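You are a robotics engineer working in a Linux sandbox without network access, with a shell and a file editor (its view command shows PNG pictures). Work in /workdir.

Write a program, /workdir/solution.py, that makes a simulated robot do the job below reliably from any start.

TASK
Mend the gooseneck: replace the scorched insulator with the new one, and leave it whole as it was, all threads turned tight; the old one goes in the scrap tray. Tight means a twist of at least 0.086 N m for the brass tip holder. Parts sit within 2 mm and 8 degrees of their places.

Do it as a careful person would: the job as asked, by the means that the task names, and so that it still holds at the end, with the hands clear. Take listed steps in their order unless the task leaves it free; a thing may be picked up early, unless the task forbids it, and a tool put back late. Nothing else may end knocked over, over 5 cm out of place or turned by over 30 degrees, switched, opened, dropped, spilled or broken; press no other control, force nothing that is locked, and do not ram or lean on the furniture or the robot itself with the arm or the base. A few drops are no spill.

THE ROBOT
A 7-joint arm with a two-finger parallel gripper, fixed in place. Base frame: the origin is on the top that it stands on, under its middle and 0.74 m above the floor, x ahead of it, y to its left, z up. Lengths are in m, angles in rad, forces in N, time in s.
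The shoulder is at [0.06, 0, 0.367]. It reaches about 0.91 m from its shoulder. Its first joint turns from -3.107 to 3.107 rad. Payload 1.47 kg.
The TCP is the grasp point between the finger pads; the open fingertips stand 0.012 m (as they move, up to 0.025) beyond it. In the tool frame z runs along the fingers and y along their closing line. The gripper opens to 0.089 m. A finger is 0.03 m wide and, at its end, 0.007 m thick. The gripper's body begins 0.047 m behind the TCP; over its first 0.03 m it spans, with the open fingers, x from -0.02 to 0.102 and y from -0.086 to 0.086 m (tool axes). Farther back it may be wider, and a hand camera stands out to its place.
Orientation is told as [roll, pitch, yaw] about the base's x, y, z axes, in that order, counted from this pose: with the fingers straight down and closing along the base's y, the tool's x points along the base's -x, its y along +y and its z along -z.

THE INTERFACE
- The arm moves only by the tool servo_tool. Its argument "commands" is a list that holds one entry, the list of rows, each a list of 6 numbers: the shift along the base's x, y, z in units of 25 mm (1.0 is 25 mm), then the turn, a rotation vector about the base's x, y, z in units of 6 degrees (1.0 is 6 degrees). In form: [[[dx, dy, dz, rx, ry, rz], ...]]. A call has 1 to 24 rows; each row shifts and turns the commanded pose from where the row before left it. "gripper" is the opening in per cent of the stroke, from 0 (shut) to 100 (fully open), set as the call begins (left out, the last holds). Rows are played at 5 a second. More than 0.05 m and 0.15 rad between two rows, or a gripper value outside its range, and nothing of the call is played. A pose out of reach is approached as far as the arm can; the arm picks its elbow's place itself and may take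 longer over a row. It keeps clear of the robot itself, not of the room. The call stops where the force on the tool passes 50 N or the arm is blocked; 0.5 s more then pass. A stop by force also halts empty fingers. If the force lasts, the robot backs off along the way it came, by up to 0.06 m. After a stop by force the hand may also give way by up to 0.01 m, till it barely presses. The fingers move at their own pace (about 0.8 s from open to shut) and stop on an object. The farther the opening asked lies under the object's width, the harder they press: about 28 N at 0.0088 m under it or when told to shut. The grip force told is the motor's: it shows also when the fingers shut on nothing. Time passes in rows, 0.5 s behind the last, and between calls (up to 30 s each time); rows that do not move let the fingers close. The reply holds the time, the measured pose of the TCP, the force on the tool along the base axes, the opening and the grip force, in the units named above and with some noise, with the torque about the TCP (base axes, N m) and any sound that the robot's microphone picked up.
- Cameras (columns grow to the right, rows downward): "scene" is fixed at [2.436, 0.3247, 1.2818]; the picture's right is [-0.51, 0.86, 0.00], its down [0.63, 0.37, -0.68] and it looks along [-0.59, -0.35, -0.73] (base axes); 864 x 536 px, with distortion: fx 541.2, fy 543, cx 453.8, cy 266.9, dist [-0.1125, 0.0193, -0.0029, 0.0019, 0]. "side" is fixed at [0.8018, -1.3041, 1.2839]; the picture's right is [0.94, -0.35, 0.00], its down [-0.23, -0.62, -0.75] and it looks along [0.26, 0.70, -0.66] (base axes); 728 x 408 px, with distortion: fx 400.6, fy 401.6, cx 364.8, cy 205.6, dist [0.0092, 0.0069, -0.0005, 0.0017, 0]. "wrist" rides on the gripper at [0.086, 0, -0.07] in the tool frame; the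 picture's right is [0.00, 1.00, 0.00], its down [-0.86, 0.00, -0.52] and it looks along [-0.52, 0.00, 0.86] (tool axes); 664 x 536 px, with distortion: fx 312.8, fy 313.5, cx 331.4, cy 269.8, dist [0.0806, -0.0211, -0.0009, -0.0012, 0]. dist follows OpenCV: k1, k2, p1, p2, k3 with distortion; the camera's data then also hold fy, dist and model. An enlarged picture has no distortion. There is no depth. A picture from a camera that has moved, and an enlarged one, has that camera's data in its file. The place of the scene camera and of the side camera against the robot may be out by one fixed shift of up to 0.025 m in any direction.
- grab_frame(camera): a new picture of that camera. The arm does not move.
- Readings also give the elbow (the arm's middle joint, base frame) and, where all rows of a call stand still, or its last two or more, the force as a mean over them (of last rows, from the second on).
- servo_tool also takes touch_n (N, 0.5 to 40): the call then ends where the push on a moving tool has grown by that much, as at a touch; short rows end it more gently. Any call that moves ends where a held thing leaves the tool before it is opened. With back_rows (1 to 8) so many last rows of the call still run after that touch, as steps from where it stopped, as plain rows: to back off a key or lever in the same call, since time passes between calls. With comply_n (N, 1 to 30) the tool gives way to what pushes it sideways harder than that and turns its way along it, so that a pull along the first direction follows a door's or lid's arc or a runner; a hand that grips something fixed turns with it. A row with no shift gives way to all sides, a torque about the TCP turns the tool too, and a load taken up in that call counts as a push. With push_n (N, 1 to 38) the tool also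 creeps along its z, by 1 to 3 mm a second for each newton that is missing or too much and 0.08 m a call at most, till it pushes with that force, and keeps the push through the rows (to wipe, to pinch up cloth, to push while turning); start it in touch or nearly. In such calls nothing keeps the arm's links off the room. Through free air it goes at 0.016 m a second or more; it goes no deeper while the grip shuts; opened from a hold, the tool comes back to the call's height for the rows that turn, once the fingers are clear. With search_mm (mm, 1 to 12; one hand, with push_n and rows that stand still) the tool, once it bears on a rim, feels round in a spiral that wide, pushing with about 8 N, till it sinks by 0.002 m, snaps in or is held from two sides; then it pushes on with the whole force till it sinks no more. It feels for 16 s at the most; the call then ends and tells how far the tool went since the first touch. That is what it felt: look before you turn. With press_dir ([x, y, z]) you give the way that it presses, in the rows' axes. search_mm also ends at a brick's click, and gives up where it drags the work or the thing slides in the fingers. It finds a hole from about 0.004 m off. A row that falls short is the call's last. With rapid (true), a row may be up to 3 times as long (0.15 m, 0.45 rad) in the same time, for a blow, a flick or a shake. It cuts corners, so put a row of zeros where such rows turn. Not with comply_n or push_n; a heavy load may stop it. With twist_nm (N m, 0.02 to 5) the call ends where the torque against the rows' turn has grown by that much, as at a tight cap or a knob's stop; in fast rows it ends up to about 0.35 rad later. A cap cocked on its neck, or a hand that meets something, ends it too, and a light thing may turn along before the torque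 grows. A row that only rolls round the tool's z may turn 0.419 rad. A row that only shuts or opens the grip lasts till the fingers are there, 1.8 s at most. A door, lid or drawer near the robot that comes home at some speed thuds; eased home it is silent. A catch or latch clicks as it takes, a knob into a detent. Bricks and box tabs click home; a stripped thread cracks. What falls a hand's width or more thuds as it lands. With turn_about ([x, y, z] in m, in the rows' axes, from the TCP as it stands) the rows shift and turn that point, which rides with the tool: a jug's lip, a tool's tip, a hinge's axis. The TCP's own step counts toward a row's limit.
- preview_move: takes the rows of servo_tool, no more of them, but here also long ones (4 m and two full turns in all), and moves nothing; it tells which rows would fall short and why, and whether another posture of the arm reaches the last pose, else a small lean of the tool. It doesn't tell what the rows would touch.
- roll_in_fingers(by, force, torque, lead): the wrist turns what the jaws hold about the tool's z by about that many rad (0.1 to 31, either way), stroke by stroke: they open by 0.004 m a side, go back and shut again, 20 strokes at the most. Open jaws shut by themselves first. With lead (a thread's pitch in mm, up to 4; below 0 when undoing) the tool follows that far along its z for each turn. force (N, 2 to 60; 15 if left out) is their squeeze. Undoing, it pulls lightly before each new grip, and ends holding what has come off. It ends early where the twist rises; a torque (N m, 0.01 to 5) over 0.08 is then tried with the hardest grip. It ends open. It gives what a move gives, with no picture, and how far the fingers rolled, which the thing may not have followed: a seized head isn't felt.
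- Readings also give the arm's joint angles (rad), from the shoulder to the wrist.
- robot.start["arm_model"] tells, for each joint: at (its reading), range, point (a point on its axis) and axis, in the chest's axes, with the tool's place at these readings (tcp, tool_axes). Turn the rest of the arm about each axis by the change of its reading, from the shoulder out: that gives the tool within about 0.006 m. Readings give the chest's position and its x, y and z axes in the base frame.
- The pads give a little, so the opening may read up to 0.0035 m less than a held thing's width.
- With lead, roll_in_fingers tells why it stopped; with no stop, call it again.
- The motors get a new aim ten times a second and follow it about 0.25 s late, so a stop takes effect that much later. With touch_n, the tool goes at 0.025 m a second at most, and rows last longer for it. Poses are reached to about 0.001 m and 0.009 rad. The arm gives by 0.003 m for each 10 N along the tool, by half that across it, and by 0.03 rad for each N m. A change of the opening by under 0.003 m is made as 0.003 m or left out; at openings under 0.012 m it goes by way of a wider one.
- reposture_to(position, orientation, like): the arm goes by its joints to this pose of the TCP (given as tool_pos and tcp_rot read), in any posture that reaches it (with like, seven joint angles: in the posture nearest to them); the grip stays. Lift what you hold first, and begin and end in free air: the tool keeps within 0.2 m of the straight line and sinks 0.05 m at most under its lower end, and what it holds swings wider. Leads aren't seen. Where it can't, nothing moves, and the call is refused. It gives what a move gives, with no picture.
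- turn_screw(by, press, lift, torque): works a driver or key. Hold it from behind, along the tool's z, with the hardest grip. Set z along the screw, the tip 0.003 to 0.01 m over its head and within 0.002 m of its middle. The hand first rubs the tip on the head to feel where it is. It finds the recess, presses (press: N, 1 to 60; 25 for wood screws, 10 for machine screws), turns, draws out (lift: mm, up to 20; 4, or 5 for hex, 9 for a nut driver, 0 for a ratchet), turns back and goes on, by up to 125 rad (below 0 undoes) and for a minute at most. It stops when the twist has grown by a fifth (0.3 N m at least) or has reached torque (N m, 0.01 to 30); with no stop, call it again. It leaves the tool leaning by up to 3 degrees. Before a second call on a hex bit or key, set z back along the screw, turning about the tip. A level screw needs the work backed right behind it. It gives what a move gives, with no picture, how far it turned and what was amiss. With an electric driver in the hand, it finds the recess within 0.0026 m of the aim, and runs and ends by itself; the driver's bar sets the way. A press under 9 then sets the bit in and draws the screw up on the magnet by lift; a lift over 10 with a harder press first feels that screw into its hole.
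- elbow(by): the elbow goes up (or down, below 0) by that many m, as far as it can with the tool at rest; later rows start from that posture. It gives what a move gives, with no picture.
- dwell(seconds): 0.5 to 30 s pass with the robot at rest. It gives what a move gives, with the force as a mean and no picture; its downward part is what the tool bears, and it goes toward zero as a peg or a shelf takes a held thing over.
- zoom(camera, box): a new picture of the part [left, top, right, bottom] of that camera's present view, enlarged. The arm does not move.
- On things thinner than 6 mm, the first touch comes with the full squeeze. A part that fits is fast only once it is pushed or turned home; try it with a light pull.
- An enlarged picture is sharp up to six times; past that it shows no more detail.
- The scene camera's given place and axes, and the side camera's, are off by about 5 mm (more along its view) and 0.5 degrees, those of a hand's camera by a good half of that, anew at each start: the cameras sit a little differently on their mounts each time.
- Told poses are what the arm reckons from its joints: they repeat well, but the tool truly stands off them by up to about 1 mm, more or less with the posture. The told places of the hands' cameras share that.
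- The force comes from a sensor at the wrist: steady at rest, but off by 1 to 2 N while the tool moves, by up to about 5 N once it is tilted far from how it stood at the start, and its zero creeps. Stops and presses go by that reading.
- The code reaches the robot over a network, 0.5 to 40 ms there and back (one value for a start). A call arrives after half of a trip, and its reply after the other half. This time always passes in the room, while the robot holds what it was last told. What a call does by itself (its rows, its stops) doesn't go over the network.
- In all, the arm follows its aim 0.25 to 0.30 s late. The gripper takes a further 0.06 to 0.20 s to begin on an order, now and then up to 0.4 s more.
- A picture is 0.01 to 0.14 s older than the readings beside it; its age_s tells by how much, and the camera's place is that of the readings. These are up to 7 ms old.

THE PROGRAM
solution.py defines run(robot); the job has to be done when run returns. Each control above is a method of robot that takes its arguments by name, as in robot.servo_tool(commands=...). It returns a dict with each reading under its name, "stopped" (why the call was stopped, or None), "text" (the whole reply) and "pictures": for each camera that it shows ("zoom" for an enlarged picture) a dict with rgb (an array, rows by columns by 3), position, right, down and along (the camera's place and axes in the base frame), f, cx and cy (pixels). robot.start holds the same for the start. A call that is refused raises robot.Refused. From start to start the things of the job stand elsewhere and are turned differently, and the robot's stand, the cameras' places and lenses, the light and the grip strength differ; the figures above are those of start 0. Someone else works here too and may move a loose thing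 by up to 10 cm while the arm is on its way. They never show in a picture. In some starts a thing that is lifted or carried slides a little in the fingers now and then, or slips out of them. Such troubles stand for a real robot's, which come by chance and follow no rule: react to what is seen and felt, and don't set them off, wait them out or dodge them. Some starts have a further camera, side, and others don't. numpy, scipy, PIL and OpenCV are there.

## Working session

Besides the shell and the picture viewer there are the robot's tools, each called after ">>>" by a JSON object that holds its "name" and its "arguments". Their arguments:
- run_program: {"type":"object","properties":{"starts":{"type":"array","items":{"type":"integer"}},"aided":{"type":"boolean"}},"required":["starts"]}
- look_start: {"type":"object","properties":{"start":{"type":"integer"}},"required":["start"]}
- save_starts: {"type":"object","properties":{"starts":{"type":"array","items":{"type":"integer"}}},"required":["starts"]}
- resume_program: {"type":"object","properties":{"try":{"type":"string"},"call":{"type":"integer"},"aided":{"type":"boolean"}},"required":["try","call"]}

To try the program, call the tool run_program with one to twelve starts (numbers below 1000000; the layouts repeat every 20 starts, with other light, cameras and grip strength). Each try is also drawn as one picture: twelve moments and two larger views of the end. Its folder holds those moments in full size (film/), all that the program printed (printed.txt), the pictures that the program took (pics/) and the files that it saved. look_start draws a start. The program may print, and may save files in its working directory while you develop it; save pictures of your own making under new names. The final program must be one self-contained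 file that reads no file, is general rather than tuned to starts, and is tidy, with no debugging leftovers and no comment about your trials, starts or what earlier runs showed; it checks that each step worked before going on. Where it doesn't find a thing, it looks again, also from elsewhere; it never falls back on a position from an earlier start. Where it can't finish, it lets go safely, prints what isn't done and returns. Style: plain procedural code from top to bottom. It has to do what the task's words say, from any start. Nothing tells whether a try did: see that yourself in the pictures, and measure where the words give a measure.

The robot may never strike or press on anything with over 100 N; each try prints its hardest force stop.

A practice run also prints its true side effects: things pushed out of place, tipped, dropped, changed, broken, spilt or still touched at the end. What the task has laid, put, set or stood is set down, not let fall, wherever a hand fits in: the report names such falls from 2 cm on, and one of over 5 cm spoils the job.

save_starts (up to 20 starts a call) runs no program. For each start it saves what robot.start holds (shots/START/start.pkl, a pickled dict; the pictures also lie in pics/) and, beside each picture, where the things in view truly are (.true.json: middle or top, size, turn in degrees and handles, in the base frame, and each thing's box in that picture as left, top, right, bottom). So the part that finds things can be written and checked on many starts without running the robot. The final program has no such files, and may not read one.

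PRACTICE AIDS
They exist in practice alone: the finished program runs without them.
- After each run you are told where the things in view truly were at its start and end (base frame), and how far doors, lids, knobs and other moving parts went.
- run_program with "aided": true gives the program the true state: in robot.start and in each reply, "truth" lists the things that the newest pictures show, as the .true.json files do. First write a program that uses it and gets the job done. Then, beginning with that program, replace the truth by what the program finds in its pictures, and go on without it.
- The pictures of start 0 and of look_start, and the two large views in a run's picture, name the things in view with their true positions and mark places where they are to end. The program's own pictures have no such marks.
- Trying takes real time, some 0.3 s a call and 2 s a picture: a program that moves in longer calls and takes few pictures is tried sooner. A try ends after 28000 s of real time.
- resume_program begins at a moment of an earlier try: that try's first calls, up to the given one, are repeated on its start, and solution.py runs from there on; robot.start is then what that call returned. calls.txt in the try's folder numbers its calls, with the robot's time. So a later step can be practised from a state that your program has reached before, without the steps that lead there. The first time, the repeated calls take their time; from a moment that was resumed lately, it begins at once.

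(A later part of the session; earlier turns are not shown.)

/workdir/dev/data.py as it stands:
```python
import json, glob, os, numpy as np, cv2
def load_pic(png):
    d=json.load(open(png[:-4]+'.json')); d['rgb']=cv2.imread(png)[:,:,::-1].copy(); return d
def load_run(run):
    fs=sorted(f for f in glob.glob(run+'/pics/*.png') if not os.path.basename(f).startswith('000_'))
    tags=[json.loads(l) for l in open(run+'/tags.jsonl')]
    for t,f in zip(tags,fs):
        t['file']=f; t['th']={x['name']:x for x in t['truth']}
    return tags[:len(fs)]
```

```bash
cd /workdir; cat dev/lib.py; echo ------; cat dev/base.py; echo ------; cat dev/aided.py; ls runs | tail -40; ls runs/021_start3 | head; cat dev/mont.py
```

```text
import sys, glob, time; sys.path.insert(0,'/workdir/dev')
from data import *
for _f in sorted(glob.glob('/workdir/src/*.py')): exec(compile(open(_f).read(),_f,'exec'))
R0=np.diag([-1.,1,-1])
BYNAME={'copper gas shroud':SHROUD,'gas diffuser':DIFFUSER,'brass tip holder':HOLDER,'scorched insulator':OLD,'new insulator':NEW}
def tool_of(t): return pose(t['tool_pos'],Rotation.from_euler('xyz',t['tcp_rot']).as_matrix()@R0)
def view_of(t,mount): return make_view(load_pic(t['file']),mount,tool_of(t),t['gap'])
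def draw(view,items,text=''):
    im=np.ascontiguousarray((255*(view.rgb/255)**0.65).astype(np.uint8))
    for part,place in items:
        for q in project(view,outline(view,part,place)[0]): cv2.circle(im,tuple(np.round(q*8).astype(int).tolist()),10,(0,255,255),-1,cv2.LINE_AA,3)
    cv2.putText(im,text,(5,25),0,0.8,(255,255,0),2); return im
def sheet(ims,cols,w,out='/workdir/pics/m.png'):
    h=int(w*536/664); ims=[cv2.resize(i,(w,h),interpolation=cv2.INTER_AREA) for i in ims]
    while len(ims)%cols: ims.append(np.zeros_like(ims[0]))
    cv2.imwrite(out,np.vstack([np.hstack(ims[i:i+cols]) for i in range(0,len(ims),cols)])[:,:,::-1])
------
import numpy as np, cv2, json, pickle
from scipy.spatial.transform import Rotation as Rot
R0 = np.diag([-1.0, 1.0, -1.0])
class S: pass
st = S()
def rot_of(r): return Rot.from_euler('xyz', r['tcp_rot']).as_matrix() @ R0
def down(yaw): return Rot.from_euler('z', yaw).as_matrix() @ R0
def brief(r):
    return {k:v for k,v in r.items() if k in ('t','tool_pos','tcp_rot','ft_force','ft_torque','finger_gap','gripper_force','stopped')}
def init(robot):
    st.robot=robot; st.r=robot.start; st.p=np.array(robot.start['tool_pos']); st.R=rot_of(robot.start)
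def go(p=None,R=None,step=0.04,turn=0.14,**kw):
    p=st.p if p is None else np.array(p,float); R=st.R if R is None else R
    d=p-st.p; w=Rot.from_matrix(R@st.R.T).as_rotvec()
    n=max(1,int(np.ceil(max(np.linalg.norm(d)/step,np.linalg.norm(w)/turn))))
    row=list(d/n/0.025)+list(w/n/np.radians(6))
    while n>0:
        k=min(n,24); n-=k
        r=st.robot.servo_tool(commands=[[row]*k],**kw); st.r=r
        if r['stopped'] or 'out of reach' in r['text']:
            st.p=np.array(r['tool_pos']); st.R=rot_of(r); return r
    st.p=p; st.R=R
    return r
def save(name,pic):
    cv2.imwrite(name+'.png',pic['rgb'][:,:,::-1])
    json.dump({k:(v.tolist() if hasattr(v,'tolist') else v) for k,v in pic.items() if k!='rgb'},open(name+'.json','w'))
def P(tag,r=None):
    r=r or st.r
    extra=[l for l in r['text'].split('\n') if not l.split(':')[0] in ('t','tool_pos','tcp_rot','ft_force','ft_torque','finger_gap','gripper_force','joint angles','elbow','chest position','chest axes',"joints allow a turn about the tool's z of",'truth')]
    print(tag,'t',r.get('t'),'p',r.get('tool_pos'),'r',r.get('tcp_rot'),'F',r.get('ft_force'),'T',r.get('ft_torque'),'gap',r.get('finger_gap'),'gf',r.get('gripper_force'),[e[:150] for e in extra])
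def pct(gap): return float(np.clip(gap/0.0888*100,0,100))
def grip(gap,n=1):
    st.r=st.robot.servo_tool(commands=[[[0]*6]*n],gripper=pct(gap)); return st.r
def still(n=3,**kw):
    st.r=st.robot.servo_tool(commands=[[[0]*6]*n],**kw); return st.r
def sync(r=None):
    r=r or st.r; st.r=r; st.p=np.array(r['tool_pos']); st.R=rot_of(r)
def campose():
    p=np.array(st.r['tool_pos']); R=rot_of(st.r)
    return p+R@np.array([0.086,0,-0.07]), R@np.array([0,1,0.]), R@np.array([-0.8555,0,-0.5178]), R@np.array([-0.5178,0,0.8555])
def zoom(Q,half):
    c,ri,do,al=campose()
    d=np.array(Q)-c; z=d@al
    u=331.4+312.8*(d@ri)/z; v=269.8+312.8*(d@do)/z
    h=half*312.8/z
    box=[int(max(0,u-h*1.24)),int(max(0,v-h)),int(min(664,u+h*1.24)),int(min(536,v+h))]
    r=st.robot.zoom(camera='wrist',box=box); st.z=r
    return r['pictures']['zoom']
def T(key='',r=None):
    r=r or st.z
    for t in r.get('truth',[]):
        if 'centre' in t and 'size' in t and t['size'][0]<0.07 and key in t['name']: print('    TRUTH',t['name'],t['centre'],t['size'],t['yaw'],t['tilt'],t['foot_top_z'])

def fine(p=None,tol=0.00015,n=5):
    p=st.p.copy() if p is None else np.array(p,float)
    for i in range(n):
        e=p-np.array(st.r['tool_pos'])
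        if np.linalg.norm(e[:2])<tol and abs(e[2])<2*tol: break
        st.r=st.robot.servo_tool(commands=[[list(e/0.025)+[0,0,0]]])
        print('   fine',np.round(e*1000,1),'->',np.round((p-np.array(st.r['tool_pos']))*1000,1))
    st.p=p

def wrap(a): return (a+np.pi)%(2*np.pi)-np.pi
def az(p): return np.arctan2(p[1],p[0]-0.06)
def yaw_of(R): return np.arctan2(-R[0,1],R[1,1])
def mv(p=None,yaw=None,step=0.04,turn=0.14,**kw):
    p=st.p if p is None else np.array(p,float)
    y0=yaw_of(st.R)
    if yaw is None: dy=0
    else:
        q=st.r['joint angles'][6]+wrap(az(p)-az(st.p))
        dy=q-wrap(q-(yaw-y0))
    lean=Rot.from_matrix(down(y0)@st.R.T).as_rotvec()
    d=p-st.p
    if np.linalg.norm(d)<1e-9 and np.linalg.norm(lean)<1e-9: turn=max(turn,0.4) if turn==0.14 else turn
    n=max(1,int(np.ceil(max(np.linalg.norm(d)/step,abs(dy)/turn))))
    rows=[list(d/n/0.025)+[0,0,dy/n/np.radians(6)] for i in range(n)]
    if np.linalg.norm(lean)>1e-9: rows.insert(0,[0,0,0]+list(lean/np.radians(6)))
    while rows:
        r=st.robot.servo_tool(commands=[rows[:24]],**kw); st.r=r; rows=rows[24:]
        if 'out of reach' in r['text']: raise RuntimeError(r['text'])
        if r['stopped']:
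            st.p=np.array(r['tool_pos']); st.R=rot_of(r); return r
    st.p=p; st.R=down(y0+dy)
    return r
------
import numpy as np
from scipy.spatial.transform import Rotation as Rot
R0 = np.diag([-1.0, 1.0, -1.0])
class S: pass
st = S()
LOG=open('log.txt','w')
def print(*a): LOG.write(' '.join(map(str,a))+'\n'); LOG.flush()
def wrap(a): return (a+np.pi)%(2*np.pi)-np.pi
def az(p): return np.arctan2(p[1],p[0]-0.06)
def rot_of(r): return Rot.from_euler('xyz', r['tcp_rot']).as_matrix() @ R0
def V(x,y,z): return np.array([x,y,z],float)
def at(p,z): return V(p[0],p[1],z)
def note(r,tag=''):
    if 'tool_pos' in r: st.r=r
    p=np.array(st.r['tool_pos']); R=rot_of(st.r)
    for t in r.get('truth',[]):
        if 'centre' in t and 'size' in t:
            o=st.th.get(t['name'])
            if t['name']!=st.held and o and (np.linalg.norm(np.array(o['centre'])-t['centre'])>0.0025 or abs(o['tilt']-t['tilt'])>3): print('   MOVED',r.get('t'),t['name'],o['centre'],'->',t['centre'],t['tilt'],'tool',p)
            st.th[t['name']]=t
            if t['name']==st.held:
                rel=R.T@(np.array(t['centre'])-p)*1000
                if st.rel is None or np.linalg.norm(rel-st.rel[0])>1.7 or abs(t['tilt']-st.rel[1])>1:
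                    print('   HELD' if st.rel is None else '   SLID',r.get('t'),tag,t['name'],np.round(rel,1),'tilt',t['tilt'],'gap',r.get('finger_gap'),'tool',p); st.rel=(rel,t['tilt'])
    if r.get('heard'): print('   heard',r['heard'],r['t'])
    if r['stopped'] and 'as much as' not in r['stopped']: print('   stopped',r['t'],r['stopped'])
    return r
def servo(rows,**kw): return note(st.robot.servo_tool(commands=[rows],**kw))
def mv(p=None,yaw=None,step=0.04,turn=0.14,**kw):
    cur=np.array(st.r['tool_pos']); R=rot_of(st.r); y0=np.arctan2(-R[0,1],R[1,1])
    p=cur if p is None else p
    dy=0
    if yaw is not None:
        q=st.r['joint angles'][6]+wrap(az(p)-az(cur)); dy=q-wrap(q-(yaw-y0))
    d=p-cur
    n=max(1,int(np.ceil(max(np.linalg.norm(d)/step,abs(dy)/turn))))
    rows=[list(d/n/0.025)+[0,0,dy/n/np.radians(6)] for i in range(n)]
    while rows:
        r=servo(rows[:24],**kw); rows=rows[24:]
        if 'out of reach' in r['text']: raise RuntimeError(r['text'])
        if r['stopped']: break
    return r
def grip(g): return servo([[0]*6],gripper=g/0.0888*100)

import json
TAGS=open('tags.jsonl','w')
def tag(name,r):
    TAGS.write(json.dumps({'tag':name,'tool_pos':st.r['tool_pos'],'tcp_rot':st.r['tcp_rot'],'gap':st.r['finger_gap'],'truth':list(st.th.values())})+'\n'); TAGS.flush()
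def look(name='look'):
    r=note(st.robot.grab_frame(camera='wrist')); tag(name,r)
def zoom(name,Q,half):
    p=np.array(st.r['tool_pos']); R=rot_of(st.r)
    c,ri,do,al=p+R@V(0.086,0,-0.07),R@V(0,1,0.),R@V(-0.8555,0,-0.5178),R@V(-0.5178,0,0.8555)
    d=np.array(Q)-c; z=d@al
    u=331.4+312.8*(d@ri)/z; v=269.8+312.8*(d@do)/z; h=max(half*312.8/z,45)
    box=[int(max(0,u-h*1.24)),int(max(0,v-h)),int(min(664,u+h*1.24)),int(min(536,v+h))]
    r=note(st.robot.zoom(camera='wrist',box=box)); tag(name,r)
def pos(name): return np.array(st.th[name]['centre'])
def inhand(t): 
    big=st.held in (SH,HO)
    zoom(t+' '+st.held,np.array(st.r['tool_pos'])-V(0,0,0.008 if big else 0.022),0.042 if big else 0.025)
def hold(name):
    st.held=name; st.rel=None; r=grip(0); print('grip',name,r['t'],r['finger_gap']); inhand('gripped')
def release(g=0.045):
    st.held=None; grip(g)
class Lost(Exception): pass
def check():
    if st.r['finger_gap']<0.012 or st.r['gripper_force']<5:
        servo([[0]*6]*4)
    if st.r['finger_gap']<0.012:
        n=st.held; st.held=None
        st.robot.dwell(seconds=2); look('lost'); print('LOST',n,st.r['t'],st.r['tool_pos']); release(0.06); mv(at(st.r['tool_pos'],0.25)); look('lost'); print('LOST',st.th[n]); raise Lost()
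def foot(): return st.r['tool_pos'][2]-st.th[st.held]['foot_top_z'][0]
def cmv(*a,**k):
    r=mv(*a,**k); check(); return r
def park(A,Y,top,z0=0):
    n=st.held
    while st.th[n]['foot_top_z'][0]<top+0.004: cmv(at(st.r['tool_pos'],top+0.008+foot()),step=0.012)
    cmv(at(A,st.r['tool_pos'][2]),Y,step=0.03)
    cmv(at(A,foot()+z0+0.015),step=0.03)
    inhand('carried')
    cmv(at(A,foot()+z0-0.006),step=0.002,touch_n=2)
    release(); mv(at(A,0.12)); zoom('parked '+n,pos(n),0.05); mv(at(A,0.225))
def pick(name,z,Y):
    for k in range(3):
        A=pos(name)
        if st.th[name]['tilt']>5: print('NOT UPRIGHT'); raise KeyError
        mv(at(A,0.225),Y); look('far '+name); z+=st.th[name]['foot_top_z'][0]; mv(at(A,z+0.03),step=0.03); mv(at(A,z),step=0.005,touch_n=5); zoom('near '+name,at(A,0.012 if name in (DI,NEW) else 0.03),0.04)
        if np.linalg.norm((pos(name)-A)[:2])<0.003: break
        mv(at(A,0.225))
    hold(name); check()
def fetch(name,z,Y,N,YN,top):
    for k in range(3):
        try:
            pick(name,z,Y)
            cmv(at(st.r['tool_pos'],top+0.012+foot()),step=0.03)
            cmv(at(N,top+0.012+foot()),YN,step=0.03)
            inhand('carried'); e=pos(name)-st.r['tool_pos']; st.e=at(e,0); return
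        except Lost: pass
def strip(name,z,N,A,Y,top,z0=0):
    for k in range(3):
        try:
            if np.linalg.norm((pos(name)-N)[:2])<0.004:
                if st.held is None: mv(at(N,0.215),Y,gripper=55); mv(at(N,z),step=0.03); hold(name); cmv(at(N,z+0.012),step=0.002)
            else: pick(name,{SH:0.044,DI:0.029,HO:0.028,OLD:0.031}[name],Y)
            park(A,Y,top,z0); return
        except Lost: pass
def turn(a,dz=0,**kw):
    n=int(np.ceil(abs(a)/0.4))
    return servo([[0,0,dz/n/0.025,0,0,a/n/np.radians(6)]]*n,**kw)
SH,DI,HO,OLD,NEW='copper gas shroud','gas diffuser','brass tip holder','scorched insulator','new insulator'
def run(robot):
    try: job(robot)
    except KeyError as e: print('gave up',e)
def job(robot):
    st.robot=robot; st.th={}; st.held=None; note(robot.start)
    tray=[t for t in robot.start['truth'] if t['name']=='scrap tray'][0]
    b=np.radians(tray['yaw']); al=V(np.cos(b),np.sin(b),0); fr=V(np.sin(b),-np.cos(b),0)
    tray=np.array(tray.get('top',tray.get('centre')))
    N=pos(SH); Y=b-np.pi/2-np.radians(100)
    mv(at(st.r['tool_pos'],0.35)); mv(at(N-0.12*al-0.02*fr,0.35),Y); look('overview'); N=pos(SH)
    for dx,dy,z,dyaw in ((0,0,0.33,0),(0,0,0.215,0),(0,0,0.215,1.6),(0.06,0.05,0.24,1.6),(0,0,0.215,-1.6),(0.06,-0.05,0.24,-1.6)):
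        y=Y+dyaw; R=Rot.from_euler('z',y).as_matrix()
        mv(at(N,z)+R@V(dx,dy,0),y,gripper=70); zoom('cal',at(N,0.172),0.022)
    look('overview2')
    A1=N-0.08*fr+0.11*al; A2=N-0.105*fr+0.025*al; A3=N-0.17*fr-0.03*al
    strip(SH,0.148,N,A1,Y,0.17)
    mv(at(N,0.205)); zoom('neck diffuser',at(N,0.138),0.04); strip(DI,0.157,N,A2,Y,0.17)
    mv(at(N,0.205)); zoom('neck holder',at(N,0.138),0.04); mv(at(N,0.1415),Y-2*np.pi/3,step=0.03)
    L=0.00125/2/np.pi; a=4*np.pi/3
    for i in range(9):
        grip(0); g=st.r['finger_gap']; turn(a,L*a); print('undo',i,g,st.r['finger_gap'],st.r['tool_pos'],st.r['ft_force'],st.r['ft_torque'][2],st.th[HO]['yaw'],st.th[HO]['foot_top_z'])
        if i>=5:
            z=st.r['tool_pos'][2]; r=mv(at(st.r['tool_pos'],z+0.004),step=0.001,touch_n=3); print('  pull',z,r['tool_pos'],r['ft_force'],bool(r['stopped']))
            if not r['stopped']: break
        grip(0.028); turn(-a)
    st.held=HO; st.rel=None; inhand('gripped')
    strip(HO,0.146,N,A3,Y,0.123)
    mv(at(N,0.17)); zoom('neck old',at(N,0.112),0.025); strip(OLD,0.131,N,tray,Y,0.123,0.004)
    mv(at(N,0.17)); zoom('neck bare',at(N,0.112),0.025); mv(at(N,0.225))
    d=pos(NEW)-N; Yn=b-np.pi/2+np.pi*(1 if abs(wrap(np.arctan2(d[1],d[0])-b+np.pi/2))<0.7 else 1-0.22)
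    fetch(NEW,0.031,Yn,N,Y,0.123)
    mv(at(N-st.e,0.16)); mv(at(N-st.e,0.125),step=0.002,touch_n=6); print('new',st.r['tool_pos'],st.th[NEW]['centre']); release(); mv(at(N,0.17)); zoom('neck new',at(N,0.112),0.025); mv(at(N,0.225))
    fetch(HO,0.028,Y,N,Y+2*np.pi/3,0.123)
    mv(at(N-st.e,0.16)); mv(at(N-st.e,0.14),step=0.002,touch_n=4); print('holder',st.r['tool_pos'],st.th[HO]['centre'])
    servo([[0]*6]*3,push_n=3); st.held=None
    for i in range(9):
        r=turn(-a,-L*a,twist_nm=0.08); print('do',i,st.r['finger_gap'],st.r['tool_pos'],st.r['ft_force'],st.r['ft_torque'][2],st.th[HO]['yaw'],st.th[HO]['foot_top_z'],bool(r['stopped']))
        if r['stopped']: break
        grip(0.028); turn(a); grip(0)
    for k in range(4): turn(-0.015); print('   ',st.r['ft_torque'][2],st.th[HO]['yaw'])
    release(); mv(at(N,0.205)); mv(yaw=Y); zoom('neck holder',at(N,0.138),0.04); mv(at(N,0.225))
    fetch(DI,0.029,Y,N,Y,0.17)
    mv(at(N-st.e,0.205)); mv(at(N-st.e,0.152),step=0.003,touch_n=4); print('diff',st.r['tool_pos'],st.th[DI]['centre']); release(0.05); mv(at(N,0.205)); zoom('neck diffuser',at(N,0.138),0.04); mv(at(N,0.225))
    fetch(SH,0.044,Y,N,Y,0.17)
    mv(at(N-st.e,0.16),step=0.004,touch_n=6); r=mv(at(N-st.e,0.137),step=0.001,touch_n=22); print('shroud',r['tool_pos'],r['ft_force'],st.th[SH]['centre']); release(0.05); mv(at(N,0.215)); zoom('neck shroud',at(N,0.145),0.045); mv(at(N,0.3))
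    print([(st.th[n]['centre'],st.th[n]['yaw'],st.th[n]['tilt']) for n in (SH,DI,HO,OLD,NEW)])
002_start1
003_start1
004_start1
005_start1
006_start1
007_start1
008_start1
009_start1
010_start1
011_start1
012_start1
013_start1
014_start1
015_start1
016_start0
016_start2
016_start3
016_start4
016_start5
016_start6
017_start0
017_start2
018_start3
018_start4
019_start4
020_start3
021_start3
021_start4
021_start5
021_start6
021_start7
021_start8
022_start1
023_start1
calls.txt
film
film.png
log.txt
pics
printed.txt
solution.py
tags.jsonl
import sys
from PIL import Image, ImageDraw
out=sys.argv[1]; cols=int(sys.argv[2]); w=int(sys.argv[3]); fs=sys.argv[4:]
ims=[Image.open(f).convert('RGB') for f in fs]
h=int(w*536/664)
W=Image.new('RGB',(cols*w,h*((len(ims)+cols-1)//cols)))
for i,(m,f) in enumerate(zip(ims,fs)):
    s=min(w/m.width,h/m.height); m=m.resize((int(m.width*s),int(m.height*s)),Image.LANCZOS)
    ImageDraw.Draw(m).text((3,3),'/'.join(f.split('/')[-3:]),fill=(255,255,0))
    W.paste(m,((i%cols)*w,(i//cols)*h))
W.save(out)
```

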